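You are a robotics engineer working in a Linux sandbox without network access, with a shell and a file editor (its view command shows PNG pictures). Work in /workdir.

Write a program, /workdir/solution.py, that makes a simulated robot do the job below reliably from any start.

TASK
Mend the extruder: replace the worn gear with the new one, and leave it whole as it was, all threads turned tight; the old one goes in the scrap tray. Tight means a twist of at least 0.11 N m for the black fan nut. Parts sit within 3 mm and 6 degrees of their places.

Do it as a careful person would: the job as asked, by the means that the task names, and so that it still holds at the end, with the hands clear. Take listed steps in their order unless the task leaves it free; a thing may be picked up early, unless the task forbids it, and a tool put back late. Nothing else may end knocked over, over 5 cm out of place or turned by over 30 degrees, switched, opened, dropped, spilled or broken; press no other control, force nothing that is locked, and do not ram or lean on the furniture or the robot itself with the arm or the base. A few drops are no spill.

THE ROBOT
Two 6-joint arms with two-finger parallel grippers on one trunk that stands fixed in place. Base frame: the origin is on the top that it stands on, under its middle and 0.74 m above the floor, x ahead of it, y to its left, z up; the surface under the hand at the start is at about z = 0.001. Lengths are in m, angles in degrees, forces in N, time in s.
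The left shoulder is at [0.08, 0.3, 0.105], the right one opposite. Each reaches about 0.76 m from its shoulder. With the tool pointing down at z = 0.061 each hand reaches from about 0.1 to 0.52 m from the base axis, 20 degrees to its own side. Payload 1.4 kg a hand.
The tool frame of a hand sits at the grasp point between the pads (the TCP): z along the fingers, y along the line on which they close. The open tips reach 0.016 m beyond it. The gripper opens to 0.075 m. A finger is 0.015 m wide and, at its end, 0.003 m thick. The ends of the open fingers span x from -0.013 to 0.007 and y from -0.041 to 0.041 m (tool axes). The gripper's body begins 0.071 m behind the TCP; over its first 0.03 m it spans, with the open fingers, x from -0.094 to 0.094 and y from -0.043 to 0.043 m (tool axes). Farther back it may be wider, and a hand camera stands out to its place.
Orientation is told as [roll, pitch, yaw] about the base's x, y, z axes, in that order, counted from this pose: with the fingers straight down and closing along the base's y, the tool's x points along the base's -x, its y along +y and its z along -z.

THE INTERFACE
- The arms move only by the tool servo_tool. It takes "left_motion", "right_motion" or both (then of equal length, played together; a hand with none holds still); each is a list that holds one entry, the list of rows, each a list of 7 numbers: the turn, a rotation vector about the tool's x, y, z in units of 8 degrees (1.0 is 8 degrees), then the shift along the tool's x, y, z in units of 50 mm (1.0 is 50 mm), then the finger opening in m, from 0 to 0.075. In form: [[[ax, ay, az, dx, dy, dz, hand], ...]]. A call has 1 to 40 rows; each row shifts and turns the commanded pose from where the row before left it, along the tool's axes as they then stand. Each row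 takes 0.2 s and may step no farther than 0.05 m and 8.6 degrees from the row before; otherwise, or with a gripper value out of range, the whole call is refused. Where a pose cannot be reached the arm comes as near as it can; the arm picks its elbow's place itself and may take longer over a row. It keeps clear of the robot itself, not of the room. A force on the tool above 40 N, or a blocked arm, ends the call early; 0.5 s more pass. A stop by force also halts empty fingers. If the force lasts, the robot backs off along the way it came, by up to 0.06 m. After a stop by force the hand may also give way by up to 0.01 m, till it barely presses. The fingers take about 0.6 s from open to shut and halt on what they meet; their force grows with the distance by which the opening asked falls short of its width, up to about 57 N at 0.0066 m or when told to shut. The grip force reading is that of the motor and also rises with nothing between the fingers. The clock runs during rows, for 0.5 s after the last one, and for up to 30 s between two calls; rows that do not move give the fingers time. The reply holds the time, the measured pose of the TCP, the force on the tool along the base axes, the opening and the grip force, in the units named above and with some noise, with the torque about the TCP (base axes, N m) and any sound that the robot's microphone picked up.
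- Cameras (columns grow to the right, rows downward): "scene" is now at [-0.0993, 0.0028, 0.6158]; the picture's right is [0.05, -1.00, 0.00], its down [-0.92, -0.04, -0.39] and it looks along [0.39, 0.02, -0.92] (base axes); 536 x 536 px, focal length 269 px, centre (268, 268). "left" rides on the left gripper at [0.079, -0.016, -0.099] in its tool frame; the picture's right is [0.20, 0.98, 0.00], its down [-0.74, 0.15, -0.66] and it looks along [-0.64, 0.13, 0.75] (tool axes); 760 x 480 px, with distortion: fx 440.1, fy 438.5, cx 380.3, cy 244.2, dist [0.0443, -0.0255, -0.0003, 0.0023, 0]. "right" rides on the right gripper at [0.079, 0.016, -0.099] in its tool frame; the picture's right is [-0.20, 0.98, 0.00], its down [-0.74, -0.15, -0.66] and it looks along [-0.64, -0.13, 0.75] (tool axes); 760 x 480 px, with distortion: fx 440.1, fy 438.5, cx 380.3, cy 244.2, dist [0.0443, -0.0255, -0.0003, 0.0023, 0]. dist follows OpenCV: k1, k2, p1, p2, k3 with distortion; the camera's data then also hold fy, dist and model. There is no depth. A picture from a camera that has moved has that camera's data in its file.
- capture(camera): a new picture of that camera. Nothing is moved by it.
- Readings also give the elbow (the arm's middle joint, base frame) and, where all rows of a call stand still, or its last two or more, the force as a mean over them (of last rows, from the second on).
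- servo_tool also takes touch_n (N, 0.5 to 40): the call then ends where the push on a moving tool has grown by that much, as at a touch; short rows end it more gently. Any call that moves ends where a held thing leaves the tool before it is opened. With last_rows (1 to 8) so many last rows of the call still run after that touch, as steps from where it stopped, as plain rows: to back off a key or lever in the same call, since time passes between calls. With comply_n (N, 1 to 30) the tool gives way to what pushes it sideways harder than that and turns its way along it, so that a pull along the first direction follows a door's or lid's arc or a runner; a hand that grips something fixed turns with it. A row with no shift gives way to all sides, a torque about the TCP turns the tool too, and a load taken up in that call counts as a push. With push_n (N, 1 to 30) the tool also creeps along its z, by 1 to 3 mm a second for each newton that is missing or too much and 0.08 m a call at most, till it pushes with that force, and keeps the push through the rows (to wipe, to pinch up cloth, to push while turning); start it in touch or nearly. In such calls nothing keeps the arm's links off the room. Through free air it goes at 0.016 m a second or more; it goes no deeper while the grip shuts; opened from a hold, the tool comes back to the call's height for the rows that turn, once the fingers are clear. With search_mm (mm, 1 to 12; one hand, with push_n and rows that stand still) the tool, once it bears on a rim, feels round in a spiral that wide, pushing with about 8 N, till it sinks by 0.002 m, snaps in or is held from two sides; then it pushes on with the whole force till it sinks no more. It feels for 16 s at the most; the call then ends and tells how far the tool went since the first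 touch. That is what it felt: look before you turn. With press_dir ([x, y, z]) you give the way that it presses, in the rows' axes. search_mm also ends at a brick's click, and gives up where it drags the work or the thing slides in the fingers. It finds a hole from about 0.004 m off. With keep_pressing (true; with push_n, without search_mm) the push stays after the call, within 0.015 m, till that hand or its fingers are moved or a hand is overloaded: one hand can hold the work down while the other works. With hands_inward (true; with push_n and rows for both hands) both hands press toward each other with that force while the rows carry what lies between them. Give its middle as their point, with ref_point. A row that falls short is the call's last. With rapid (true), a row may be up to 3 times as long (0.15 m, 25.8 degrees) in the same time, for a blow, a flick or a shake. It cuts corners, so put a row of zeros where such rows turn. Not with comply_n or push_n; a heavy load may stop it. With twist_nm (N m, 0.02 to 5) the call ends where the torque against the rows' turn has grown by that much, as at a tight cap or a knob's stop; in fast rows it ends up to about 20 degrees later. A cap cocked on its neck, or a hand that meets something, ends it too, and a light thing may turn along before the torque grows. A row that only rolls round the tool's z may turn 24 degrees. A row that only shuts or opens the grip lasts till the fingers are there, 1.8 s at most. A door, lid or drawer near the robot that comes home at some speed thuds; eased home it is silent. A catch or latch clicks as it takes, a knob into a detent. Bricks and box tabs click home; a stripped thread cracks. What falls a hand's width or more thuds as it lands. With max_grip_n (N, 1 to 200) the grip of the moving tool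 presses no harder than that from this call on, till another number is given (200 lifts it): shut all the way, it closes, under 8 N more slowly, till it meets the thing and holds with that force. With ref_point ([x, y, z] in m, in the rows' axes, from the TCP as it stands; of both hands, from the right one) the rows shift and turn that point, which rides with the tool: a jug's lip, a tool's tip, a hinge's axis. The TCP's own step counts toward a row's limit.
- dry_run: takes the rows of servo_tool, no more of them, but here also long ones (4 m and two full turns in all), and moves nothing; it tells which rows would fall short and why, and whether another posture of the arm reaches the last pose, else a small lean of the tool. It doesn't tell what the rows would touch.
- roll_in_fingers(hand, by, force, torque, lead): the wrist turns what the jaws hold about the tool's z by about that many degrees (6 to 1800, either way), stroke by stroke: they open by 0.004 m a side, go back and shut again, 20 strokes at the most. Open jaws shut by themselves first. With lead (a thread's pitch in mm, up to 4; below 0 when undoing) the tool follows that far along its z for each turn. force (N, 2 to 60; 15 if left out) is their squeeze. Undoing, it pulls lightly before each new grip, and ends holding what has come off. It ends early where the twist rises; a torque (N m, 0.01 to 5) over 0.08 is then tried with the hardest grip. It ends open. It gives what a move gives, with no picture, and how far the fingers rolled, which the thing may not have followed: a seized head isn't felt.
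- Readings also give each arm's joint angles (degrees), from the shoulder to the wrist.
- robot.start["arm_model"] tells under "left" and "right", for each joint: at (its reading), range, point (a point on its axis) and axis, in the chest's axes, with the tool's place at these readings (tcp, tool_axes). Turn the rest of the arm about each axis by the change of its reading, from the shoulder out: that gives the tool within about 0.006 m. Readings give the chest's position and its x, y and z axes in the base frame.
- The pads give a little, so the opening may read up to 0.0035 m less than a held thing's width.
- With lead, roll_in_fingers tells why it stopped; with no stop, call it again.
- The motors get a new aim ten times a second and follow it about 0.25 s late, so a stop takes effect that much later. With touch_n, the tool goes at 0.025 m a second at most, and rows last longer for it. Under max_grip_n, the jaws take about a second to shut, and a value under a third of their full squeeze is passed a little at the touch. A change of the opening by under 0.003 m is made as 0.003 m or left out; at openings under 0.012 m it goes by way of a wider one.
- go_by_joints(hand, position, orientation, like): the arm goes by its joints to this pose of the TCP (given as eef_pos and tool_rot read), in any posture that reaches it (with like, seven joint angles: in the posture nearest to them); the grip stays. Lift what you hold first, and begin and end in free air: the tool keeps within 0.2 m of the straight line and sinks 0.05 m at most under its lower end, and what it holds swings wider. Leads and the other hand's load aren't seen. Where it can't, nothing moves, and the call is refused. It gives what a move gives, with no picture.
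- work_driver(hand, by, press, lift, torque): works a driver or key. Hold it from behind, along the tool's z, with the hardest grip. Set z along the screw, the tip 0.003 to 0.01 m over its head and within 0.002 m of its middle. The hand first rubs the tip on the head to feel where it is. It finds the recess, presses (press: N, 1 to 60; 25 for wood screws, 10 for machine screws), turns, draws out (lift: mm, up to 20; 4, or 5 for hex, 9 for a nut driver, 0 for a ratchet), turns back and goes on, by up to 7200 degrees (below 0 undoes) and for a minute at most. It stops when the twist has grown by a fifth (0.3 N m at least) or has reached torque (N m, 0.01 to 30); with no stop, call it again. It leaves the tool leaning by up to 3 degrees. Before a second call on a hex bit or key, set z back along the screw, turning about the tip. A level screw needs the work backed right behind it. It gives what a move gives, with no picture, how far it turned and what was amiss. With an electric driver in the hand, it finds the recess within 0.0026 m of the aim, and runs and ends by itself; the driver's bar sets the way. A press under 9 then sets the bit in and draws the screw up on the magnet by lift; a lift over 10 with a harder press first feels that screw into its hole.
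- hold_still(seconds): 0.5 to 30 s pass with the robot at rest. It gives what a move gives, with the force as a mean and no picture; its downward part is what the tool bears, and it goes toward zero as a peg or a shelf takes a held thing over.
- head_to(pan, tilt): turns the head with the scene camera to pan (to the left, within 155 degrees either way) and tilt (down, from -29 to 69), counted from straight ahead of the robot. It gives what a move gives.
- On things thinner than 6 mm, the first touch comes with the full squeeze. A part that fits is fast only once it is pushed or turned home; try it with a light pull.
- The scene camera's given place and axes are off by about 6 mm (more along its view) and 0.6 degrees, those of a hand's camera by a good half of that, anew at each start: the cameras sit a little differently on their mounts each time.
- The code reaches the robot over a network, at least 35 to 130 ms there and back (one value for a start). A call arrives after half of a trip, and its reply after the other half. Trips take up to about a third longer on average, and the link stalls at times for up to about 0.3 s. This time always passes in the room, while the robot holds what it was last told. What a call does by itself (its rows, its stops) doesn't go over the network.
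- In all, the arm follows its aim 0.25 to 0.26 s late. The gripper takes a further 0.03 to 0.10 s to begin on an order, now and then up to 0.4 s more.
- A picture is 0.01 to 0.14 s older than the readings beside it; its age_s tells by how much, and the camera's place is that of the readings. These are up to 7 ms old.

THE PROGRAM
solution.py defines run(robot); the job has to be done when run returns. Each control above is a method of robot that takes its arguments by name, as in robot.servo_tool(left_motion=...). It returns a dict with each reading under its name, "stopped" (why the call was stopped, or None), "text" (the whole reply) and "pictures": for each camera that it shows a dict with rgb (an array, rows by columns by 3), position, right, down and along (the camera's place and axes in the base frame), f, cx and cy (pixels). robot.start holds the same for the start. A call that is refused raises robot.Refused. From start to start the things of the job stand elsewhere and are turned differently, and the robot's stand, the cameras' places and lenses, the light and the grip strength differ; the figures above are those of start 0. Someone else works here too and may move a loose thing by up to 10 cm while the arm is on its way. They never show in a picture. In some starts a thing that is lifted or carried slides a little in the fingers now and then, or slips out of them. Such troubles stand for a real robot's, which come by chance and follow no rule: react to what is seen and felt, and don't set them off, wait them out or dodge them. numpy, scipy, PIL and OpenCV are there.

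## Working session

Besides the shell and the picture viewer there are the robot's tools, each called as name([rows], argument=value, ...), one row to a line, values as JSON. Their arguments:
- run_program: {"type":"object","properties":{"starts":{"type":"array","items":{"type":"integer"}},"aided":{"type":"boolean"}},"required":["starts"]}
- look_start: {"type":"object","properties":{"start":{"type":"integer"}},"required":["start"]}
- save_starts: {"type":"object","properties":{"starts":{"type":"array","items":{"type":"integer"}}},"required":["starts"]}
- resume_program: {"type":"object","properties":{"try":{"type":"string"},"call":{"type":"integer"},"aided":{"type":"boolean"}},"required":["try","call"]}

Start 0 reads:
time_s: 0.0
left_eef_pos: [0.3993, 0.2977, 0.12]
left_tool_rot: [-0.2, -0.3, 0.1]
left_ft_force: [0.2, 1.0, 0.0]
left_moment: [0.01, 0.0, -0.01]
left_grip_width: 0.075
left_finger_force: 0.1
left_joint angles: [0.2, 24.6, 0.0, 75.6, 79.4, 89.8, 0.4]
left_elbow: [0.1901, 0.299, 0.3449]
right_eef_pos: [0.3976, -0.2979, 0.1308]
right_tool_rot: [0.2, 0.1, -0.1]
right_ft_force: [-0.4, -0.7, -0.7]
right_moment: [0.03, 0.03, 0.0]
right_grip_width: 0.075
right_finger_force: 0.2
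right_joint angles: [0.2, 24.9, 0.0, 72.8, 82.4, 89.8, 0.3]
right_elbow: [0.1911, -0.2991, 0.3451]
chest position: [-0.0, 0.0001, 0.1049]
chest axes: [[1.0, 0.0, 0.0], [0.0, 1.0, 0.0], [0.0, 0.0, 1.0]]
head pan, tilt: [2.7, 66.8]
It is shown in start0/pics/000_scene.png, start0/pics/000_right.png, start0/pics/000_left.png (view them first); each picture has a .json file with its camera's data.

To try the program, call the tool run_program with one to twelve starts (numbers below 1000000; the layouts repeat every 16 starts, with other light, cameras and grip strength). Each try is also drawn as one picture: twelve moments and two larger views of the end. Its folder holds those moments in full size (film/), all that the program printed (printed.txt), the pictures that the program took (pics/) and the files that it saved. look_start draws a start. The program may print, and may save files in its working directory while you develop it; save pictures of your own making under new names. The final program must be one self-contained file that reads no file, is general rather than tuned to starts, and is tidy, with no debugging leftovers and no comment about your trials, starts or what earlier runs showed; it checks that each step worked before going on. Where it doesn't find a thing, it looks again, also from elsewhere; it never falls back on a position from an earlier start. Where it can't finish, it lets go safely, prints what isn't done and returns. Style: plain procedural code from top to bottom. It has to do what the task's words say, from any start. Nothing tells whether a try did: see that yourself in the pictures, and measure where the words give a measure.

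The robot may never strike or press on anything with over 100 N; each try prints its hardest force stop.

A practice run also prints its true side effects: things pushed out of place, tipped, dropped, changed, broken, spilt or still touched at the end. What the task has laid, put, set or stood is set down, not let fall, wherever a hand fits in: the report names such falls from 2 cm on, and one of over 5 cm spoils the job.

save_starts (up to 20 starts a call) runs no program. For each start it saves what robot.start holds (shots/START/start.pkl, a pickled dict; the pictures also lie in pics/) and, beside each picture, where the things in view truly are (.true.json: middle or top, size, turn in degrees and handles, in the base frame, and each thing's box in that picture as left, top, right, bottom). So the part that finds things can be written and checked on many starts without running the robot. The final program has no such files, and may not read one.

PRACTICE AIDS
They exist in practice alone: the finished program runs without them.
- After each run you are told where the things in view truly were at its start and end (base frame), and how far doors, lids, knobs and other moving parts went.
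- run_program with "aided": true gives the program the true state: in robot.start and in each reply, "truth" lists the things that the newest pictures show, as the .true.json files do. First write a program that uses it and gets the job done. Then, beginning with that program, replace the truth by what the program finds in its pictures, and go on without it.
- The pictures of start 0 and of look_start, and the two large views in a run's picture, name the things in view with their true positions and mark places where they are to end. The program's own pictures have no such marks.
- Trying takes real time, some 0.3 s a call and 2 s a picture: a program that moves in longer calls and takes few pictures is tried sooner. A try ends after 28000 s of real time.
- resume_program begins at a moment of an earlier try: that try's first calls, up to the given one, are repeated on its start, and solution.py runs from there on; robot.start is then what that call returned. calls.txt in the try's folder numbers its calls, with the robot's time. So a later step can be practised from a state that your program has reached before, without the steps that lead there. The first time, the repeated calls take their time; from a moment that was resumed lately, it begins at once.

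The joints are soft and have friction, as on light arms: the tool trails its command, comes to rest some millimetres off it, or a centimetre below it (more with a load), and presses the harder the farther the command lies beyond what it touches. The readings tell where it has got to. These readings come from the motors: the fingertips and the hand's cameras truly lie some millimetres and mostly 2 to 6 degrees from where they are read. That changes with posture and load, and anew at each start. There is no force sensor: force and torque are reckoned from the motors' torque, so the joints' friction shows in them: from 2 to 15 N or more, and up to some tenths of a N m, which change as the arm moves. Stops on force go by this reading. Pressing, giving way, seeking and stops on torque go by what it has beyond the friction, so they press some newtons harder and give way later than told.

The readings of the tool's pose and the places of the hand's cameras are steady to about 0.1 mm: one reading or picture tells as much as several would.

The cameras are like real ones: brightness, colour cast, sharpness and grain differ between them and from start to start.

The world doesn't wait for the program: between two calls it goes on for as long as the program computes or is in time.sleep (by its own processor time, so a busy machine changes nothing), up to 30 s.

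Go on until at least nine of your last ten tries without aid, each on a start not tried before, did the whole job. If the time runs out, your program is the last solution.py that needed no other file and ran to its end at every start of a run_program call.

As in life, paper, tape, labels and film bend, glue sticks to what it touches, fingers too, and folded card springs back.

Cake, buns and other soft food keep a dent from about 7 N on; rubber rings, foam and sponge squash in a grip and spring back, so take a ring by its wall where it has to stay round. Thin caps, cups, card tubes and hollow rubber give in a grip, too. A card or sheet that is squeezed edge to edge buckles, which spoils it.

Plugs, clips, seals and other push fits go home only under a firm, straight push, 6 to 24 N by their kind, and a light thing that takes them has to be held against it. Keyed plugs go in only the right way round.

```bash
cd /workdir; ls -laR . | head -50; nproc; free -g; python3 -V; pip list 2>/dev/null
```

```text
.:
total 16
drwxr-xr-x  4 agent agent 4096 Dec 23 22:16 .
drwxr-xr-x 22 root  root  4096 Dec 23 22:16 ..
drwxr-xr-x  2 agent agent 4096 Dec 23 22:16 pics
drwxr-xr-x  3 agent agent 4096 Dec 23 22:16 start0

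./pics:
total 8
drwxr-xr-x 2 agent agent 4096 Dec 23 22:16 .
drwxr-xr-x 4 agent agent 4096 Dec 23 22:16 ..

./start0:
total 12
drwxr-xr-x 3 agent agent 4096 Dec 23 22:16 .
drwxr-xr-x 4 agent agent 4096 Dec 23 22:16 ..
drwxr-xr-x 2 agent agent 4096 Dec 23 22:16 pics

./start0/pics:
total 1188
drwxr-xr-x 2 agent agent   4096 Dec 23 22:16 .
drwxr-xr-x 3 agent agent   4096 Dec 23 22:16 ..
-rw-r--r-- 1 agent agent    277 Jan  1  1970 000_left.json
-rw-r--r-- 1 agent agent 367798 Jan  1  1970 000_left.png
-rw-r--r-- 1 agent agent    278 Jan  1  1970 000_right.json
-rw-r--r-- 1 agent agent 412565 Jan  1  1970 000_right.png
-rw-r--r-- 1 agent agent    196 Jan  1  1970 000_scene.json
-rw-r--r-- 1 agent agent 412221 Jan  1  1970 000_scene.png
2
               total        used        free      shared  buff/cache   available
Mem:               3           0           3           0           0           3
Swap:              0           0           0
Python 3.13.15
```

View /workdir/start0/pics/000_scene.png

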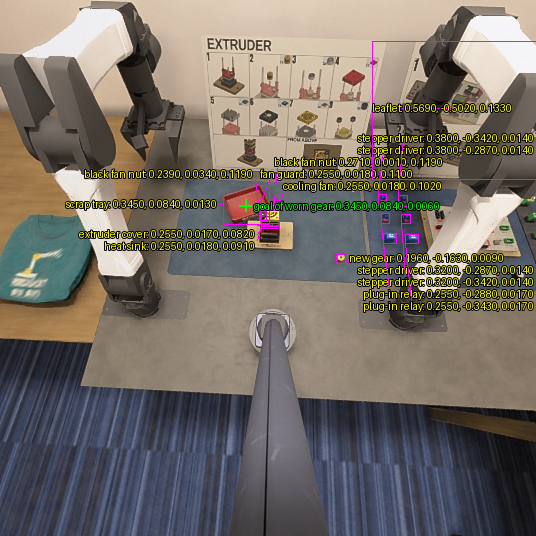

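View /workdir/start0/pics/000_right.png

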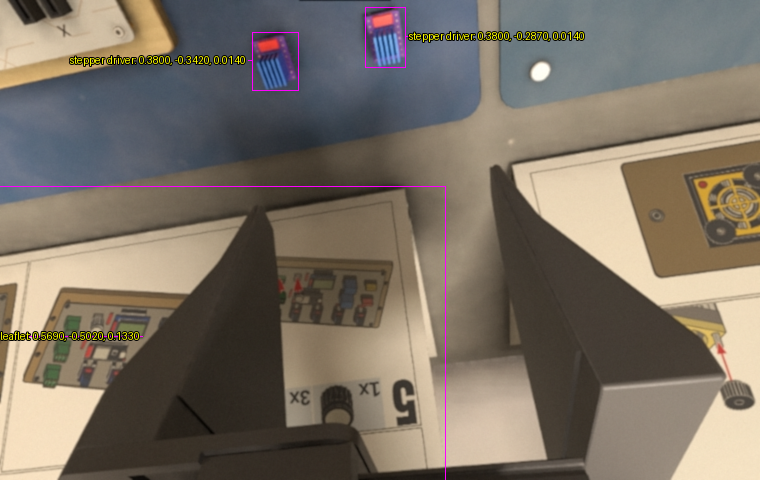

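View /workdir/start0/pics/000_left.png

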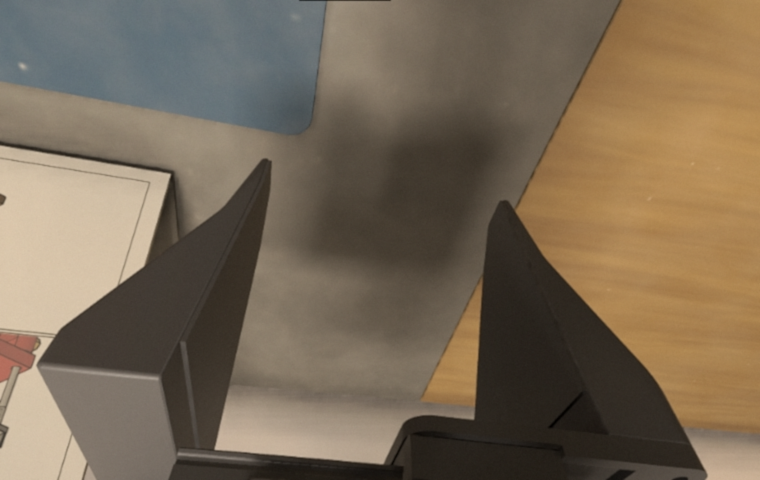

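save_starts(starts=[0,1,2,3,4,5,6,7,8,9,10,11,12,13,14,15])

```text
shots/0: start.pkl, pics/000_scene.true.json, pics/000_right.true.json, pics/000_left.true.json
shots/1: start.pkl, pics/000_scene.true.json, pics/000_right.true.json, pics/000_left.true.json
shots/2: start.pkl, pics/000_scene.true.json, pics/000_right.true.json, pics/000_left.true.json
shots/3: start.pkl, pics/000_scene.true.json, pics/000_right.true.json, pics/000_left.true.json
shots/4: start.pkl, pics/000_scene.true.json, pics/000_right.true.json, pics/000_left.true.json
shots/5: start.pkl, pics/000_scene.true.json, pics/000_right.true.json, pics/000_left.true.json
shots/6: start.pkl, pics/000_scene.true.json, pics/000_right.true.json, pics/000_left.true.json
shots/7: start.pkl, pics/000_scene.true.json, pics/000_right.true.json, pics/000_left.true.json
shots/8: start.pkl, pics/000_scene.true.json, pics/000_right.true.json, pics/000_left.true.json
shots/9: start.pkl, pics/000_scene.true.json, pics/000_right.true.json, pics/000_left.true.json
shots/10: start.pkl, pics/000_scene.true.json, pics/000_right.true.json, pics/000_left.true.json
shots/11: start.pkl, pics/000_scene.true.json, pics/000_right.true.json, pics/000_left.true.json
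shots/12: start.pkl, pics/000_scene.true.json, pics/000_right.true.json, pics/000_left.true.json
shots/13: start.pkl, pics/000_scene.true.json, pics/000_right.true.json, pics/000_left.true.json
shots/14: start.pkl, pics/000_scene.true.json, pics/000_right.true.json, pics/000_left.true.json
shots/15: start.pkl, pics/000_scene.true.json, pics/000_right.true.json, pics/000_left.true.json
```

```bash
cd /workdir; cat start0/pics/*.json; python3 -c "
import numpy, scipy, PIL, cv2; print(numpy.__version__, scipy.__version__, PIL.__version__, cv2.__version__)"; python3 -c "import matplotlib" ; ls -R shots | head -30
```

```text
{"position": [0.3191, 0.2811, 0.2196], "right": [-0.2042, 0.979, -0.0049], "down": [0.7349, 0.1566, 0.6598], "along": [0.6466, 0.1312, -0.7514], "f": 440.1, "cx": 380.3, "cy": 244.2, "fy": 438.5, "dist": [0.0443, -0.0255, -0.0003, 0.0023, 0], "model": "radial", "age_s": 0.018}{"position": [0.3184, -0.2817, 0.2306], "right": [0.2062, 0.9785, 0.0027], "down": [0.7394, -0.1576, 0.6546], "along": [0.6409, -0.133, -0.7561], "f": 440.1, "cx": 380.3, "cy": 244.2, "fy": 438.5, "dist": [0.0443, -0.0255, -0.0003, 0.0023, 0], "model": "radial", "age_s": 0.032}{"position": [-0.0993, 0.0028, 0.6158], "right": [0.047, -0.9989, 0.0], "down": [-0.918, -0.0432, -0.3942], "along": [0.3937, 0.0185, -0.919], "f": 268.6, "cx": 268.0, "cy": 268.0, "age_s": 0.051}2.3.5 1.16.1 12.3.0 4.12.0
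shots:
0
1
10
11
12
13
14
15
2
3
4
5
6
7
8
9

shots/0:
pics
start.pkl

shots/0/pics:
000_left.json
000_left.png
000_left.true.json
000_right.json
000_right.png
000_right.true.json
000_scene.jsonTraceback (most recent call last):
  File "<string>", line 1, in <module>
    import matplotlib
ModuleNotFoundError: No module named 'matplotlib'
```

```bash
cd /workdir; python3 -m json.tool --compact shots/0/pics/000_scene.true.json; python3 -c "
import pickle
s=pickle.load(open('shots/0/start.pkl','rb'))
for k,v in s.items():
    if k=='pictures':
        for c,p in v.items(): print(c,{a:(b.shape if a=='rgb' else b) for a,b in p.items()})
    else: print(k,':',v)
"
python3 -c "
from PIL import Image
W=Image.new('RGB',(536*4,536*4))
for i in range(16):
    W.paste(Image.open(f'shots/{i}/pics/000_scene.png'),(536*(i%4),536*(i//4)))
W.save('pics/all.png')
im=Image.open('shots/0/pics/000_scene.png').crop((180,20,400,290)).resize((1100,1350),Image.LANCZOS); im.save('pics/z0.png')
"
```

```text
{"time_s":0.0,"things":[{"name":"new gear","centre":[0.196,-0.163,0.009],"size":[0.017,0.017,0.014],"yaw":155.0,"tilt":0,"foot_top_z":[0.002,0.016],"box":[336,254,345,263]},{"name":"extruder cover","centre":[0.255,0.017,0.082],"size":[0.042,0.042,0.008],"yaw":-90.0,"tilt":0,"foot_top_z":[0.078,0.086],"box":[261,223,279,228]},{"name":"heat sink","centre":[0.255,0.018,0.091],"size":[0.041,0.041,0.011],"yaw":-90.0,"tilt":0,"foot_top_z":[0.086,0.097],"box":[261,210,279,226]},{"name":"cooling fan","centre":[0.255,0.018,0.102],"size":[0.041,0.041,0.01],"yaw":-90.0,"tilt":0,"foot_top_z":[0.097,0.107],"box":[261,208,279,223]},{"name":"fan guard","centre":[0.255,0.018,0.11],"size":[0.041,0.041,0.006],"yaw":-90.0,"tilt":0,"foot_top_z":[0.107,0.113],"box":[260,204,279,221]},{"name":"black fan nut","centre":[0.271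,0.001,0.119],"size":[0.017,0.017,0.012],"yaw":-90.0,"tilt":0,"foot_top_z":[0.113,0.125],"box":[274,200,281,208]},{"name":"black fan nut","centre":[0.239,0.034,0.119],"size":[0.017,0.017,0.012],"yaw":-90.0,"tilt":0,"foot_top_z":[0.113,0.125],"box":[259,211,266,220]},{"name":"scrap tray","top":[0.345,0.084,0.006],"size":[0.1,0.076],"yaw":-65.0},{"name":"stepper driver","centre":[0.38,-0.287,0.014],"size":[0.016,0.021,0.023],"yaw":-90.0,"tilt":0,"foot_top_z":[0.002,0.025],"box":[378,194,386,205]},{"name":"stepper driver","centre":[0.38,-0.342,0.014],"size":[0.016,0.021,0.023],"yaw":-90.0,"tilt":0,"foot_top_z":[0.002,0.025],"box":[398,195,407,206]},{"name":"stepper driver","centre":[0.32,-0.287,0.014],"size":[0.016,0.021,0.023],"yaw":-90.0,"tilt":0,"foot_top_z":[0.002,0.025],"box":[381,213,389,223]},{"name":"stepper driver","centre":[0.32,-0.342,0.014],"size":[0.016,0.021,0.023],"yaw":-90.0,"tilt":0,"foot_top_z":[0.002,0.025],"box":[401,214,410,223]},{"name":"plug-in relay","centre":[0.255,-0.288,0.017],"size":[0.022,0.016,0.03],"yaw":-90.0,"tilt":0,"foot_top_z":[0.002,0.032],"box":[383,233,396,243]},{"name":"plug-in relay","centre":[0.255,-0.343,0.017],"size":[0.022,0.016,0.03],"yaw":-90.0,"tilt":0,"foot_top_z":[0.002,0.032],"box":[405,234,418,243]},{"name":"scrap tray","centre":[0.345,0.084,0.013],"size":[0.11,0.085,0.022],"yaw":-65.0,"tilt":0,"foot_top_z":[0.002,0.024],"box":[223,185,269,224]},{"name":"leaflet","centre":[0.569,-0.502,0.133],"size":[0.42,0.193,0.265],"yaw":-90.0,"tilt":0,"foot_top_z":[0.0,0.265],"box":[372,41,536,179]}]}
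stopped : None
text : time_s: 0.0
left_eef_pos: [0.3993, 0.2977, 0.12]
left_tool_rot: [-0.2, -0.3, 0.1]
left_ft_force: [0.2, 1.0, 0.0]
left_moment: [0.01, 0.0, -0.01]
left_grip_width: 0.075
left_finger_force: 0.1
left_joint angles: [0.2, 24.6, 0.0, 75.6, 79.4, 89.8, 0.4]
left_elbow: [0.1901, 0.299, 0.3449]
right_eef_pos: [0.3976, -0.2979, 0.1308]
right_tool_rot: [0.2, 0.1, -0.1]
right_ft_force: [-0.4, -0.7, -0.7]
right_moment: [0.03, 0.03, 0.0]
right_grip_width: 0.075
right_finger_force: 0.2
right_joint angles: [0.2, 24.9, 0.0, 72.8, 82.4, 89.8, 0.3]
right_elbow: [0.1911, -0.2991, 0.3451]
chest position: [-0.0, 0.0001, 0.1049]
chest axes: [[1.0, 0.0, 0.0], [0.0, 1.0, 0.0], [0.0, 0.0, 1.0]]
head pan, tilt: [2.7, 66.8]
time_s : 0.0
left_eef_pos : [0.3993, 0.2977, 0.12]
left_tool_rot : [-0.2, -0.3, 0.1]
left_ft_force : [0.2, 1.0, 0.0]
left_moment : [0.01, 0.0, -0.01]
left_grip_width : 0.075
left_finger_force : 0.1
left_joint angles : [0.2, 24.6, 0.0, 75.6, 79.4, 89.8, 0.4]
left_elbow : [0.1901, 0.299, 0.3449]
right_eef_pos : [0.3976, -0.2979, 0.1308]
right_tool_rot : [0.2, 0.1, -0.1]
right_ft_force : [-0.4, -0.7, -0.7]
right_moment : [0.03, 0.03, 0.0]
right_grip_width : 0.075
right_finger_force : 0.2
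right_joint angles : [0.2, 24.9, 0.0, 72.8, 82.4, 89.8, 0.3]
right_elbow : [0.1911, -0.2991, 0.3451]
chest position : [-0.0, 0.0001, 0.1049]
chest axes : [[1.0, 0.0, 0.0], [0.0, 1.0, 0.0], [0.0, 0.0, 1.0]]
head pan, tilt : [2.7, 66.8]
scene {'position': array([-0.0993,  0.0028,  0.6158]), 'right': array([ 0.047 , -0.9989,  0.    ]), 'down': array([-0.918 , -0.0432, -0.3942]), 'along': array([ 0.3937,  0.0185, -0.919 ]), 'f': 268.6, 'cx': 268.0, 'cy': 268.0, 'age_s': 0.051, 'rgb': (536, 536, 3)}
right {'position': array([ 0.3184, -0.2817,  0.2306]), 'right': array([0.2062, 0.9785, 0.0027]), 'down': array([ 0.7394, -0.1576,  0.6546]), 'along': array([ 0.6409, -0.133 , -0.7561]), 'f': 440.1, 'cx': 380.3, 'cy': 244.2, 'fy': 438.5, 'dist': array([ 0.0443, -0.0255, -0.0003,  0.0023,  0.    ]), 'model': 'radial', 'age_s': 0.032, 'rgb': (480, 760, 3)}
left {'position': array([0.3191, 0.2811, 0.2196]), 'right': array([-0.2042,  0.979 , -0.0049]), 'down': array([0.7349, 0.1566, 0.6598]), 'along': array([ 0.6466,  0.1312, -0.7514]), 'f': 440.1, 'cx': 380.3, 'cy': 244.2, 'fy': 438.5, 'dist': array([ 0.0443, -0.0255, -0.0003,  0.0023,  0.    ]), 'model': 'radial', 'age_s': 0.018, 'rgb': (480, 760, 3)}
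arm_model : {'left': {'at': [0.24, 24.64, 0.0, 75.59, 79.44, 89.79, 0.36], 'range': [[-148.0, 173.0], [-88.0, 118.0], [0.0, 0.0], [2.0, 175.0], [-88.0, 88.0], [2.0, 178.0], [-118.0, 118.0]], 'point': [[0.06, 0.3, -0.0409], [0.08, 0.2999, 0.0], [0.08, 0.2999, 0.0], [0.1901, 0.2994, 0.24], [0.4418, 0.2984, 0.2555], [0.4818, 0.2982, 0.1818], [0.4425, 0.2983, 0.1462]], 'axis': [[0.0, 0.0, -1.0], [0.0042, 1.0, 0.0], [0.0, 0.0, 0.0], [0.0042, 1.0, 0.0], [0.0042, 1.0, 0.0], [1.0, -0.0042, 0.0058], [-0.0058, 0.0037, 1.0]], 'slides': [False, False, False, False, False, False, False], 'tcp': [0.3992, 0.2977, 0.015], 'tool_axes': [[-1.0, -0.0021, -0.0058], [-0.0021, 1.0, -0.0037], [0.0058, -0.0037, -1.0]]}, 'right': {'at': [0.25, 24.88, 0.0, 72.85, 82.35, 89.83, 0.35], 'range': [[-148.0, 173.0], [-88.0, 118.0], [0.0, 0.0], [2.0, 175.0], [-88.0, 88.0], [2.0, 178.0], [-118.0, 118.0]], 'point': [[0.06, -0.3, -0.0409], [0.08, -0.2999, 0.0], [0.08, -0.2999, 0.0], [0.1911, -0.2994, 0.2395], [0.4419, -0.2983, 0.266], [0.4813, -0.2982, 0.192], [0.4418, -0.2983, 0.1567]], 'axis': [[0.0, 0.0, 1.0], [-0.0043, 1.0, 0.0], [0.0, 0.0, 0.0], [-0.0043, 1.0, 0.0], [-0.0043, 1.0, 0.0], [-1.0, -0.0043, 0.0015], [-0.0015, 0.0029, -1.0]], 'slides': [False, False, False, False, False, False, False], 'tcp': [0.3976, -0.2978, 0.0258], 'tool_axes': [[-1.0, 0.0018, 0.0015], [0.0018, 1.0, 0.0029], [-0.0015, 0.0029, -1.0]]}}
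```

View /workdir/pics/all.png

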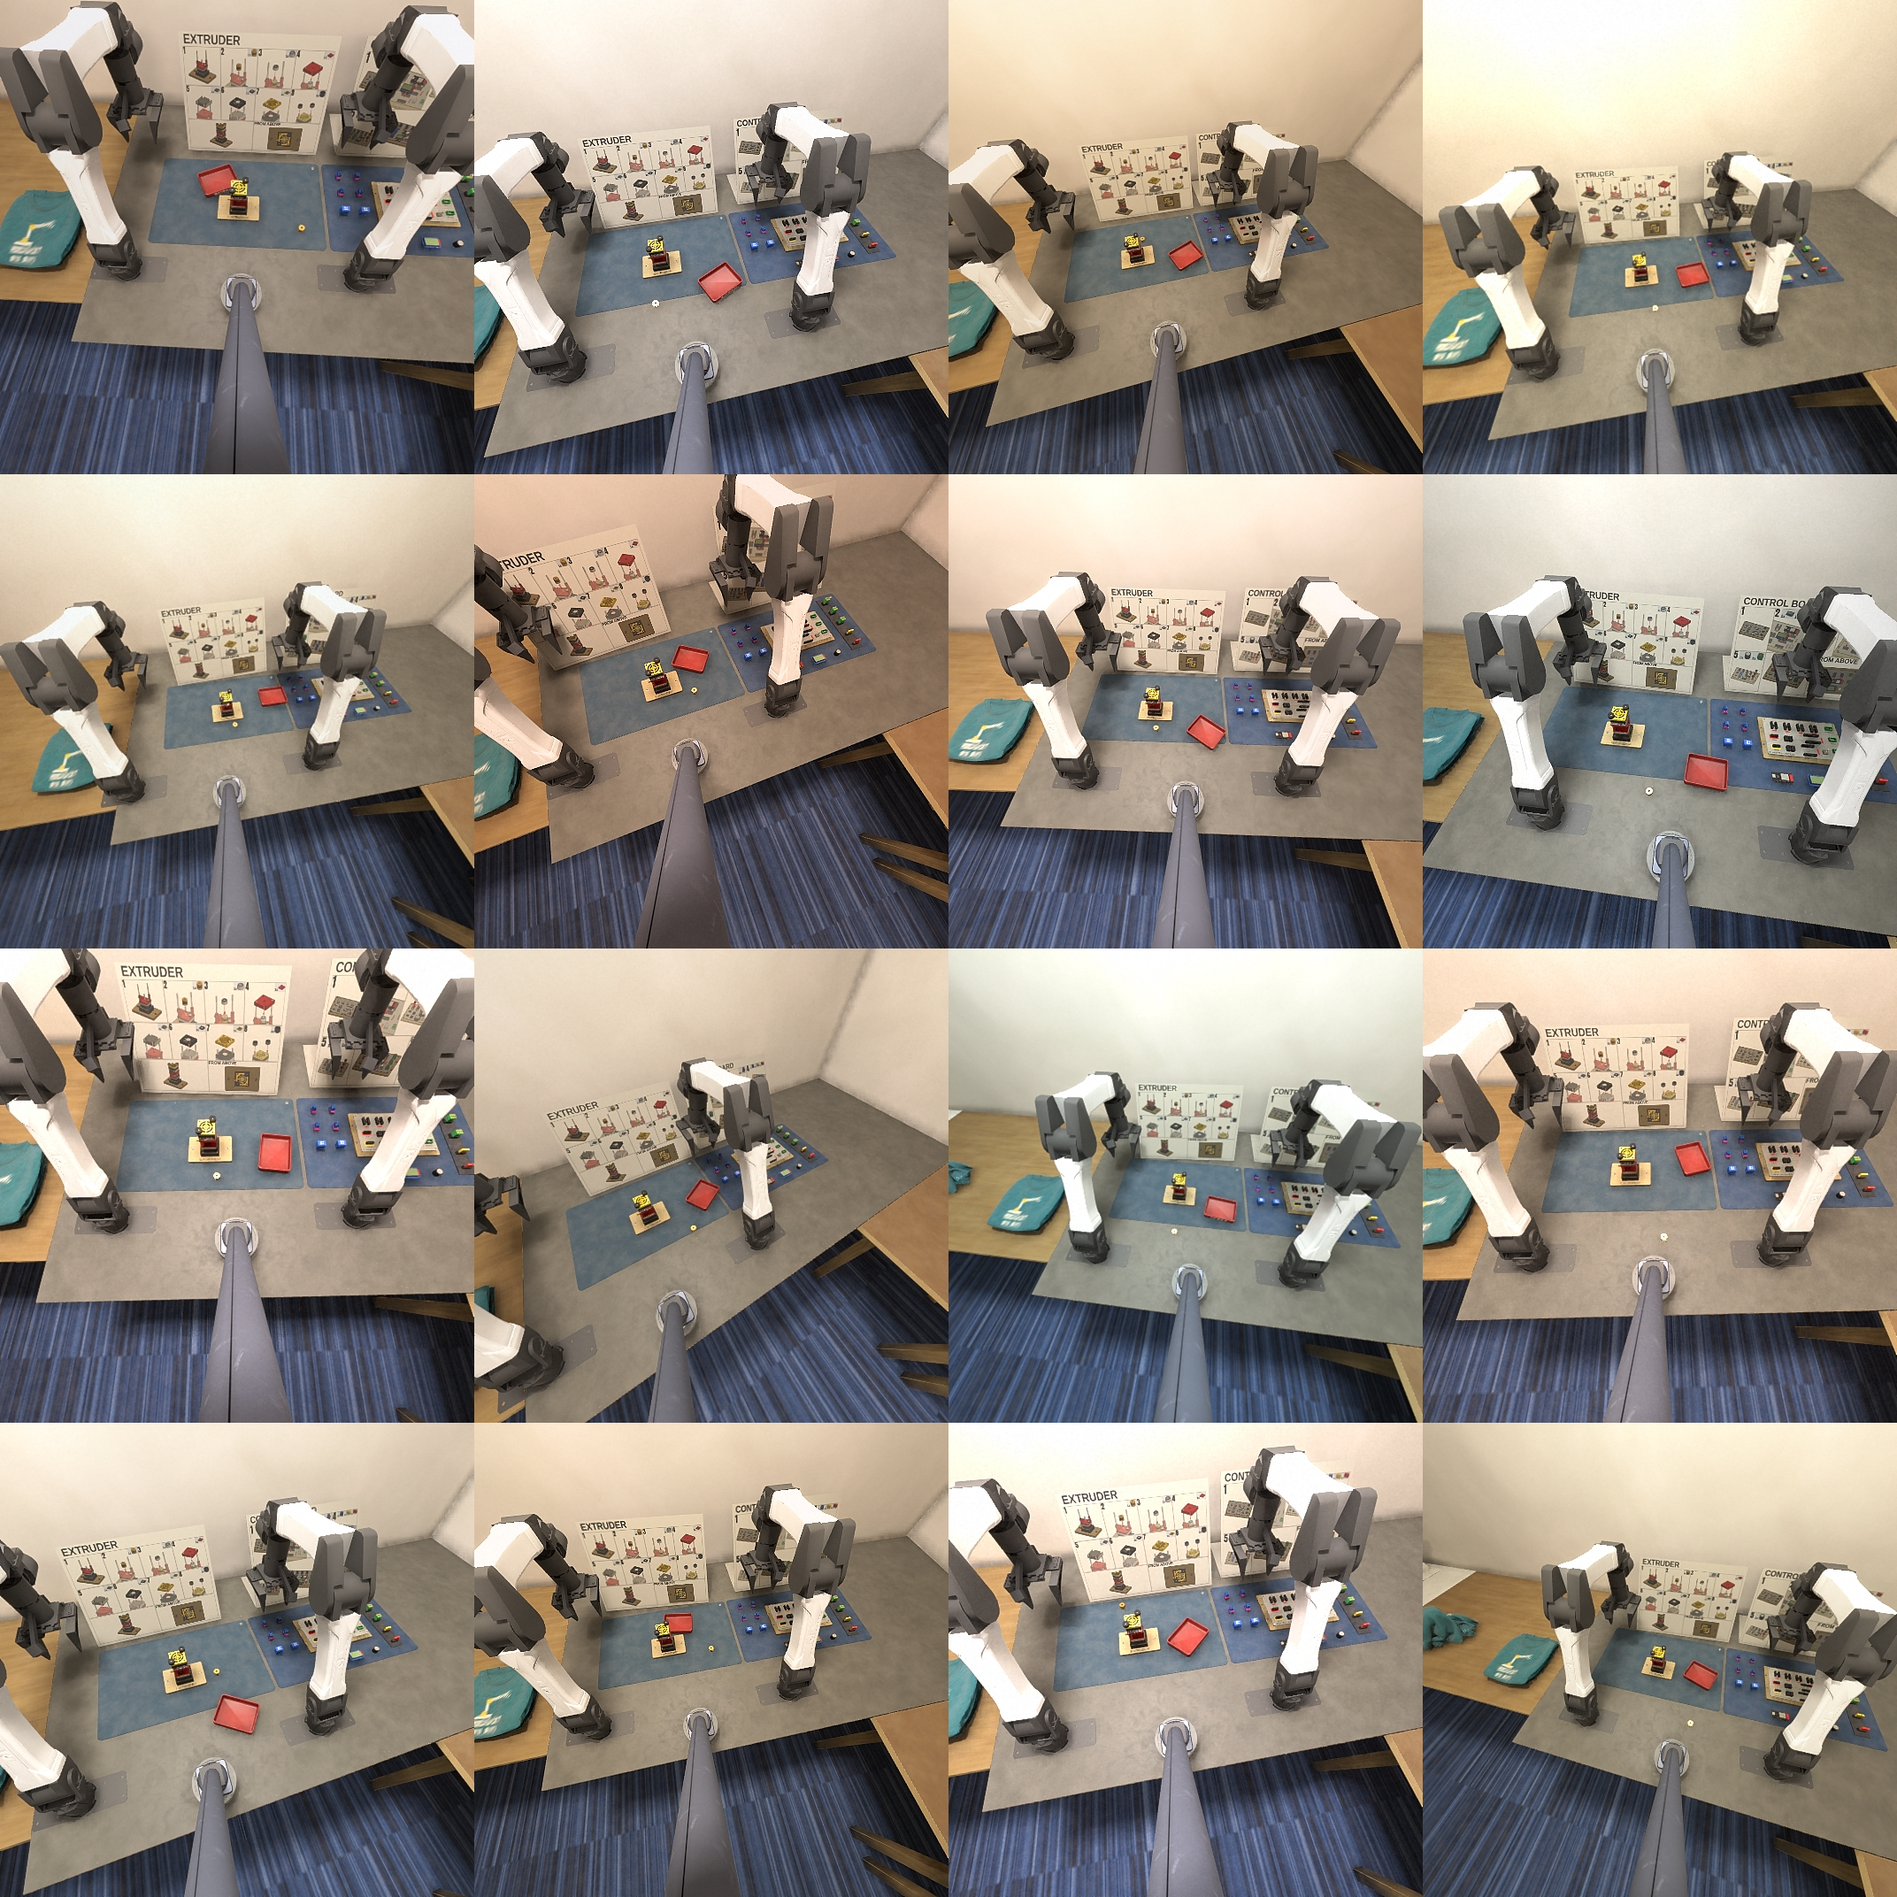

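View /workdir/pics/z0.png

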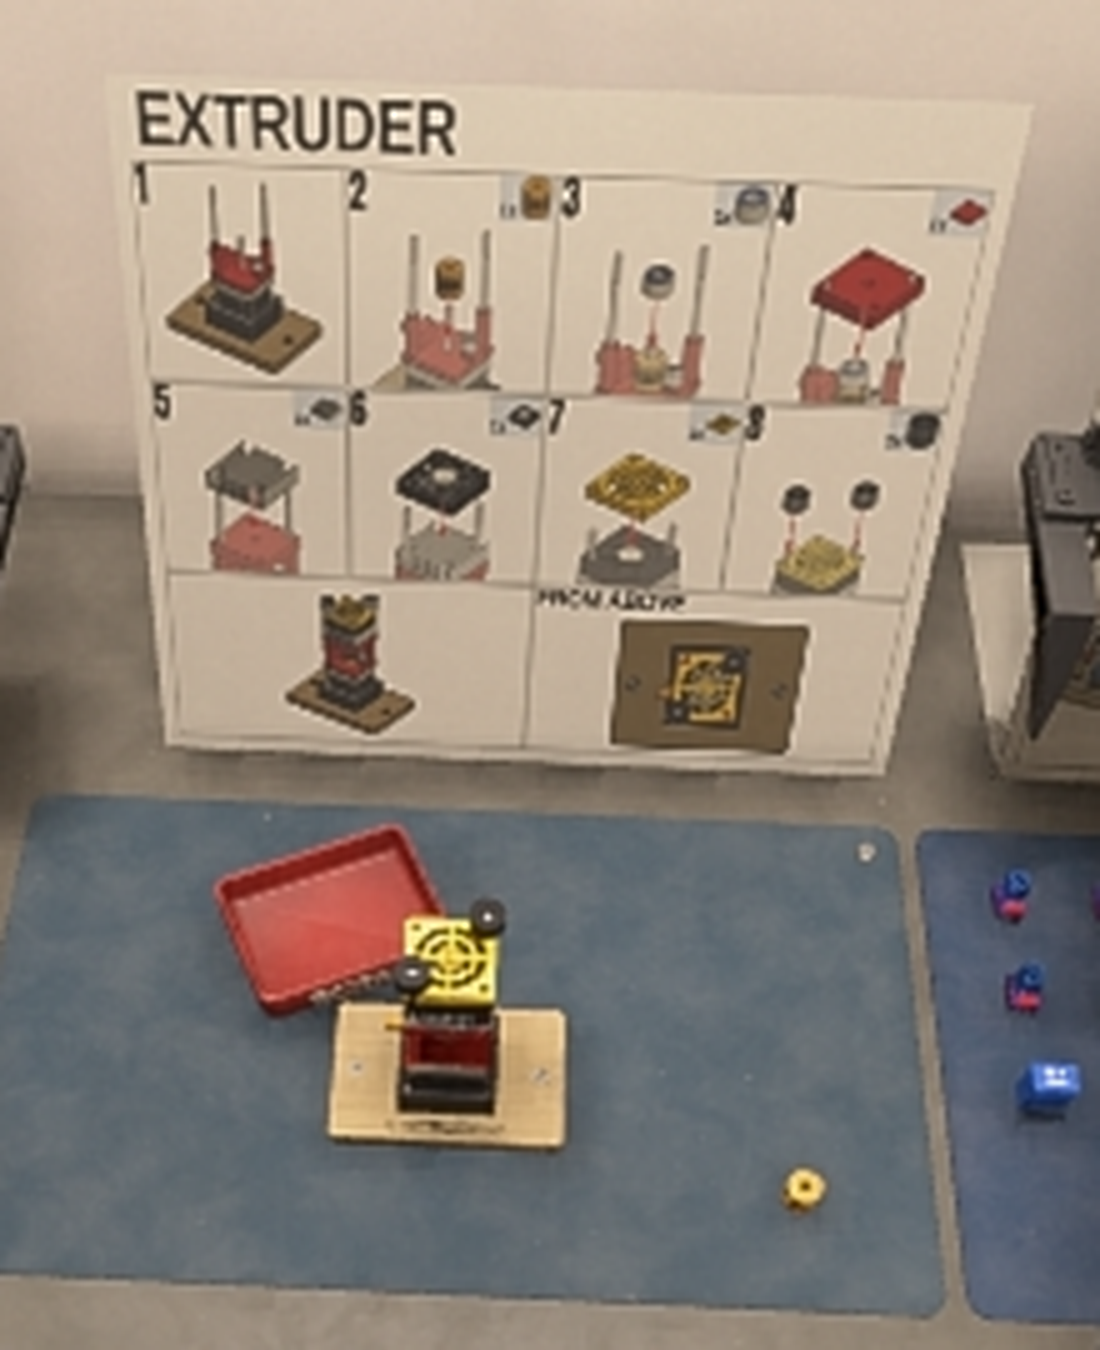

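```bash
cd /workdir; python3 -c "
import json,pickle
for i in range(16):
    t=json.load(open(f'shots/{i}/pics/000_scene.true.json'))
    s=pickle.load(open(f'shots/{i}/start.pkl','rb'))
    print(i, 'head',s['head pan, tilt'],'f',s['pictures']['scene']['f'],s['pictures']['scene']['position'],'L',s['left_eef_pos'],'R',s['right_eef_pos'], s['chest position'], s['pictures']['left']['f'], s['pictures']['left']['rgb'].shape)
    for x in t['things']:
        if x['name'] in('stepper driver','plug-in relay','leaflet','heat sink','cooling fan') or 'top' in x: continue
        if not any(k in x['name'] for k in ['gear','fan','scrap','cover']): continue
        print('    ',x['name'],x['centre'],x['size'],x['yaw'])
"; python3 -c "
import json
names=set()
for i in range(16):
  for c in ['scene','left','right']:
    t=json.load(open(f'/workdir/shots/{i}/pics/000_{c}.true.json'))
    names|={x['name'] for x in t['things']}
print(names)"
```

```text
0 head [2.7, 66.8] f 268.6 [-0.0993  0.0028  0.6158] L [0.3993, 0.2977, 0.12] R [0.3976, -0.2979, 0.1308] [-0.0, 0.0001, 0.1049] 440.1 (480, 760, 3)
     new gear [0.196, -0.163, 0.009] [0.017, 0.017, 0.014] 155.0
     extruder cover [0.255, 0.017, 0.082] [0.042, 0.042, 0.008] -90.0
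     fan guard [0.255, 0.018, 0.11] [0.041, 0.041, 0.006] -90.0
     black fan nut [0.271, 0.001, 0.119] [0.017, 0.017, 0.012] -90.0
     black fan nut [0.239, 0.034, 0.119] [0.017, 0.017, 0.012] -90.0
     scrap tray [0.345, 0.084, 0.013] [0.11, 0.085, 0.022] -65.0
1 head [-11.2, 52.5] f 253.5 [-0.0834 -0.0152  0.6332] L [0.4, 0.2974, 0.1145] R [0.3979, -0.2984, 0.1309] [-0.0001, 0.0001, 0.1051] 440.1 (480, 760, 3)
     new gear [0.177, 0.092, 0.008] [0.017, 0.017, 0.014] 1.0
     extruder cover [0.305, 0.067, 0.082] [0.042, 0.042, 0.008] -90.0
     fan guard [0.305, 0.068, 0.11] [0.041, 0.041, 0.006] -90.0
     black fan nut [0.321, 0.051, 0.119] [0.017, 0.017, 0.012] -90.0
     black fan nut [0.289, 0.084, 0.119] [0.017, 0.017, 0.012] -90.0
2 head [-12.9, 53.5] f 207.1 [-0.0848 -0.0172  0.6319] L [0.3986, 0.2978, 0.1292] R [0.397, -0.298, 0.13] [0.0002, 0.0, 0.105] 440.1 (480, 760, 3)
     extruder cover [0.305, 0.067, 0.082] [0.042, 0.042, 0.008] -90.0
     fan guard [0.305, 0.068, 0.11] [0.041, 0.041, 0.006] -90.0
     black fan nut [0.321, 0.051, 0.119] [0.017, 0.017, 0.012] -90.0
     black fan nut [0.289, 0.084, 0.119] [0.017, 0.017, 0.012] -90.0
     scrap tray [0.27, -0.112, 0.013] [0.11, 0.085, 0.022] 112.0
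3 head [-7.5, 48.1] f 215.8 [-0.078  -0.0108  0.6395] L [0.3989, 0.2979, 0.1232] R [0.3978, -0.2978, 0.1308] [0.0002, -0.0001, 0.105] 440.1 (480, 760, 3)
     new gear [0.174, -0.02, 0.007] [0.017, 0.017, 0.014] -177.0
     fan guard [0.305, 0.018, 0.11] [0.041, 0.041, 0.006] -90.0
     black fan nut [0.289, 0.034, 0.119] [0.017, 0.017, 0.012] -90.0
     scrap tray [0.282, -0.174, 0.013] [0.11, 0.085, 0.022] 96.0
4 head [-9.4, 57.2] f 200.2 [-0.0881 -0.0119  0.6269] L [0.399, 0.2977, 0.1201] R [0.3973, -0.2982, 0.1314] [-0.0, 0.0001, 0.1049] 440.1 (480, 760, 3)
     fan guard [0.305, -0.032, 0.11] [0.041, 0.041, 0.006] -90.0
     scrap tray [0.349, -0.234, 0.013] [0.11, 0.085, 0.022] 90.0
5 head [-20.4, 68.8] f 231.9 [-0.1056 -0.0202  0.6137] L [0.3988, 0.2976, 0.1218] R [0.3995, -0.2978, 0.1306] [-0.0001, 0.0001, 0.1049] 440.1 (480, 760, 3)
     new gear [0.2, -0.077, 0.009] [0.017, 0.017, 0.014] -43.0
     extruder cover [0.255, 0.017, 0.082] [0.042, 0.042, 0.008] -90.0
     fan guard [0.255, 0.018, 0.11] [0.041, 0.041, 0.006] -90.0
     black fan nut [0.271, 0.001, 0.119] [0.017, 0.017, 0.012] -90.0
     black fan nut [0.239, 0.034, 0.119] [0.017, 0.017, 0.012] -90.0
     scrap tray [0.318, -0.103, 0.013] [0.11, 0.085, 0.022] 55.0
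6 head [1.5, 57.8] f 225.2 [-0.0878  0.002   0.6262] L [0.3989, 0.2977, 0.1286] R [0.3988, -0.2978, 0.1308] [-0.0001, 0.0002, 0.1049] 440.1 (480, 760, 3)
     new gear [0.231, 0.109, 0.009] [0.017, 0.017, 0.014] 110.0
     fan guard [0.305, 0.118, 0.11] [0.041, 0.041, 0.006] -90.0
     black fan nut [0.321, 0.101, 0.119] [0.017, 0.017, 0.012] -90.0
     black fan nut [0.289, 0.134, 0.119] [0.017, 0.017, 0.012] -90.0
7 head [6.5, 51.9] f 278.2 [-0.0817  0.0089  0.634 ] L [0.3989, 0.2979, 0.1235] R [0.3992, -0.2981, 0.1305] [0.0002, -0.0001, 0.105] 440.1 (480, 760, 3)
     new gear [0.142, 0.067, 0.007] [0.017, 0.017, 0.014] -25.0
     extruder cover [0.305, 0.167, 0.082] [0.042, 0.042, 0.008] -90.0
     fan guard [0.305, 0.168, 0.11] [0.041, 0.041, 0.006] -90.0
     black fan nut [0.321, 0.151, 0.119] [0.017, 0.017, 0.012] -90.0
     black fan nut [0.289, 0.184, 0.119] [0.017, 0.017, 0.012] -90.0
8 head [-1.2, 67.0] f 277.9 [-0.0995 -0.0012  0.6155] L [0.3982, 0.2978, 0.1341] R [0.3975, -0.2981, 0.1306] [-0.0001, -0.0002, 0.1052] 440.1 (480, 760, 3)
     new gear [0.17, 0.049, 0.009] [0.017, 0.017, 0.014] -6.0
     extruder cover [0.255, 0.067, 0.082] [0.042, 0.042, 0.008] -90.0
     fan guard [0.255, 0.068, 0.11] [0.041, 0.041, 0.006] -90.0
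     black fan nut [0.271, 0.051, 0.119] [0.017, 0.017, 0.012] -90.0
     black fan nut [0.239, 0.084, 0.119] [0.017, 0.017, 0.012] -90.0
9 head [-30.5, 52.9] f 228.8 [-0.093  -0.0395  0.6326] L [0.3977, 0.2977, 0.1315] R [0.3982, -0.2982, 0.1308] [0.0002, -0.0001, 0.105] 440.1 (480, 760, 3)
     new gear [0.192, -0.142, 0.009] [0.017, 0.017, 0.014] 132.0
     extruder cover [0.305, -0.033, 0.082] [0.042, 0.042, 0.008] -90.0
     fan guard [0.305, -0.032, 0.11] [0.041, 0.041, 0.006] -90.0
     black fan nut [0.321, -0.049, 0.119] [0.017, 0.017, 0.012] -90.0
     black fan nut [0.289, -0.016, 0.119] [0.017, 0.017, 0.012] -90.0
     scrap tray [0.293, -0.233, 0.013] [0.11, 0.085, 0.022] 121.0
10 head [6.4, 54.1] f 212.0 [-0.084   0.0085  0.6311] L [0.4, 0.2978, 0.1096] R [0.3971, -0.2982, 0.1314] [0.0, -0.0003, 0.1052] 440.1 (480, 760, 3)
     new gear [0.155, 0.067, 0.007] [0.017, 0.017, 0.014] 49.0
     fan guard [0.305, 0.068, 0.11] [0.041, 0.041, 0.006] -90.0
     scrap tray [0.259, -0.09, 0.013] [0.11, 0.085, 0.022] -98.0
11 head [-1.4, 60.1] f 271.2 [-0.0905 -0.0016  0.6234] L [0.3986, 0.2977, 0.1329] R [0.3969, -0.2977, 0.1311] [-0.0, -0.0, 0.105] 440.1 (480, 760, 3)
     new gear [0.105, -0.027, 0.007] [0.017, 0.017, 0.014] 4.0
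     extruder cover [0.305, 0.067, 0.082] [0.042, 0.042, 0.008] -90.0
     fan guard [0.305, 0.068, 0.11] [0.041, 0.041, 0.006] -90.0
     black fan nut [0.321, 0.051, 0.119] [0.017, 0.017, 0.012] -90.0
     black fan nut [0.289, 0.084, 0.119] [0.017, 0.017, 0.012] -90.0
     scrap tray [0.355, -0.123, 0.013] [0.11, 0.085, 0.022] 14.0
12 head [-17.1, 55.8] f 271.2 [-0.0888 -0.022   0.6287] L [0.3981, 0.2978, 0.1329] R [0.3967, -0.2978, 0.1314] [0.0, 0.0, 0.1051] 440.1 (480, 760, 3)
     new gear [0.292, -0.079, 0.009] [0.017, 0.017, 0.014] 85.0
     extruder cover [0.305, 0.017, 0.082] [0.042, 0.042, 0.008] -90.0
     fan guard [0.305, 0.018, 0.11] [0.041, 0.041, 0.006] -90.0
     black fan nut [0.321, 0.001, 0.119] [0.017, 0.017, 0.012] -90.0
     black fan nut [0.289, 0.034, 0.119] [0.017, 0.017, 0.012] -90.0
13 head [-12.1, 63.1] f 223.1 [-0.0958 -0.0138  0.6199] L [0.3965, 0.2979, 0.131] R [0.3995, -0.2978, 0.1304] [0.0, -0.0, 0.1051] 440.1 (480, 760, 3)
     new gear [0.261, -0.084, 0.009] [0.017, 0.017, 0.014] 114.0
     extruder cover [0.305, 0.067, 0.082] [0.042, 0.042, 0.008] -90.0
     fan guard [0.305, 0.068, 0.11] [0.041, 0.041, 0.006] -90.0
     black fan nut [0.321, 0.051, 0.119] [0.017, 0.017, 0.012] -90.0
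     black fan nut [0.289, 0.084, 0.119] [0.017, 0.017, 0.012] -90.0
14 head [-9.8, 62.6] f 267.0 [-0.0946 -0.0112  0.6205] L [0.3991, 0.2977, 0.1217] R [0.399, -0.2981, 0.1309] [-0.0, -0.0001, 0.1048] 440.1 (480, 760, 3)
     new gear [0.451, 0.111, 0.009] [0.017, 0.017, 0.014] 78.0
     extruder cover [0.305, 0.067, 0.082] [0.042, 0.042, 0.008] -90.0
     fan guard [0.305, 0.068, 0.11] [0.041, 0.041, 0.006] -90.0
     black fan nut [0.321, 0.051, 0.119] [0.017, 0.017, 0.012] -90.0
     black fan nut [0.289, 0.084, 0.119] [0.017, 0.017, 0.012] -90.0
15 head [14.7, 54.5] f 211.8 [-0.0865  0.0193  0.6305] L [0.3987, 0.2975, 0.124] R [0.3993, -0.2982, 0.1303] [-0.0002, -0.0, 0.1051] 440.1 (480, 760, 3)
     new gear [0.119, -0.039, 0.007] [0.017, 0.017, 0.014] 115.0
     fan guard [0.305, 0.118, 0.11] [0.041, 0.041, 0.006] -90.0
     scrap tray [0.31, -0.048, 0.013] [0.11, 0.085, 0.022] 70.0
{'heat sink', 'menu knob', 'leaflet', 'extruder cover', 'fan guard', 'cooling fan', 'display module', 'black fan nut', 'new gear', 'stepper driver', 'folded teal t-shirt', 'plug-in relay', 'processor module', 'scrap tray', 'terminal block'}
```

```bash
mkdir -p /workdir/dev && cd /workdir && cat > dev/lib0.py <<'EOF'
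import numpy as np, pickle, json, time
import cv2
from scipy.spatial.transform import Rotation as Rot
np.set_printoptions(precision=4, suppress=True, linewidth=150)
R0 = np.diag([-1., 1., -1.])
def rpy2R(rpy):
    return Rot.from_euler('xyz', rpy, degrees=True).as_matrix() @ R0
def R2rpy(R):
    return Rot.from_matrix(R @ R0).as_euler('xyz', degrees=True)
class S: pass
def init(robot):
    S.robot = robot; S.last = robot.start; S.log=[]
    S.grip = {h: robot.start[h+'_grip_width'] for h in ('left','right')}
def pose(h, r=None):
    r = r or S.last
    return np.array(r[h+'_eef_pos']), rpy2R(r[h+'_tool_rot'])
def rows_between(p0, Ra, p1, Rb, g, step=0.03, astep=7.5, nmin=1):
    rv = Rot.from_matrix(Ra.T @ Rb).as_rotvec()
    n = max(nmin, int(np.ceil(np.linalg.norm(p1-p0)/step)), int(np.ceil(np.degrees(np.linalg.norm(rv))/astep)))
    rows=[]; R=Ra
    for i in range(n):
        d = R.T @ (p1-p0)/n
        rows.append([*(np.degrees(rv)/n/8), *(d/0.05), g])
        R = R @ Rot.from_rotvec(rv/n).as_matrix()
    return [[float(v) for v in r] for r in rows]
def servo(h, rows, **kw):
    r = S.robot.servo_tool(**{h+'_motion':[rows]}, **kw)
    S.last = r
    return r
def show(h, tag=''):
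    r=S.last
    print(tag, 't',r['time_s'], r[h+'_eef_pos'], r[h+'_tool_rot'], 'F',r[h+'_ft_force'],'M',r[h+'_moment'],'g',r[h+'_grip_width'],r[h+'_finger_force'],'q',r[h+'_joint angles'], 'stop',r['stopped'], 'pics',list(r.get('pictures',{})))
EOF
cat > dev/e1.py <<'EOF'
def run(robot):
    init(robot)
    print([m for m in dir(robot) if not m.startswith('_')])
    print(robot.start.keys())
    h='left'
    def go(p, rpy, tag):
        p0,Ra = pose(h)
        r=servo(h, rows_between(p0,Ra,np.array(p),rpy2R(rpy),0.075))
        show(h, f'{tag} {p} {rpy}')
        return r
    r=go([0.33,0.25,0.22],[0,0,0],'up')
    print(r['text']); print(r.keys())
    r=go([0.33,0.05,0.24],[0,-25,0],'leaf')
    r=robot.capture(camera='left'); print(r['text']); print(r.keys())
    r=go([0.40,0.10,0.20],[0,-30,0],'leaf')
    r=robot.capture(camera='left')
    r=go([0.40,-0.05,0.20],[0,-30,0],'leaf')
    r=robot.capture(camera='left')
    r=go([0.255,0.018,0.18],[0,0,0],'above')
    r=robot.capture(camera='left'); print(r.get('truth'))
    for i in range(3):
        servo(h,[[0,0,0,0,0,0,0.075]]); show(h,'zero')
    for i in range(4):
        servo(h,[[0,0,0,0.02,0,0,0.075]]); show(h,'x-1mm')
    for i in range(4):
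        servo(h,[[0,0,0,-0.02,0,0,0.075]]); show(h,'x+1mm')
    r=go([0.255,0.018,0.15],[0,0,0],'above')
    r=robot.capture(camera='left')
    r=go([0.255,0.018,0.15],[0,0,-45],'above')
    r=robot.capture(camera='left')
    r=go([0.255,0.018,0.15],[0,0,-90],'above')
    r=robot.capture(camera='left')
    r=go([0.255,0.10,0.16],[0,0,-90],'above')
    r=go([0.255,0.08,0.08],[-20,0,-90],'side')
    r=robot.capture(camera='left')
EOF
cat dev/lib0.py dev/e1.py > solution.py
```

```text
(no output)
```

```bash
cd /workdir; sed -i 's/\[-20,0,-90\]/[0,-20,-90]/' dev/e1.py; cat dev/lib0.py dev/e1.py > solution.py
```

```text
(no output)
```

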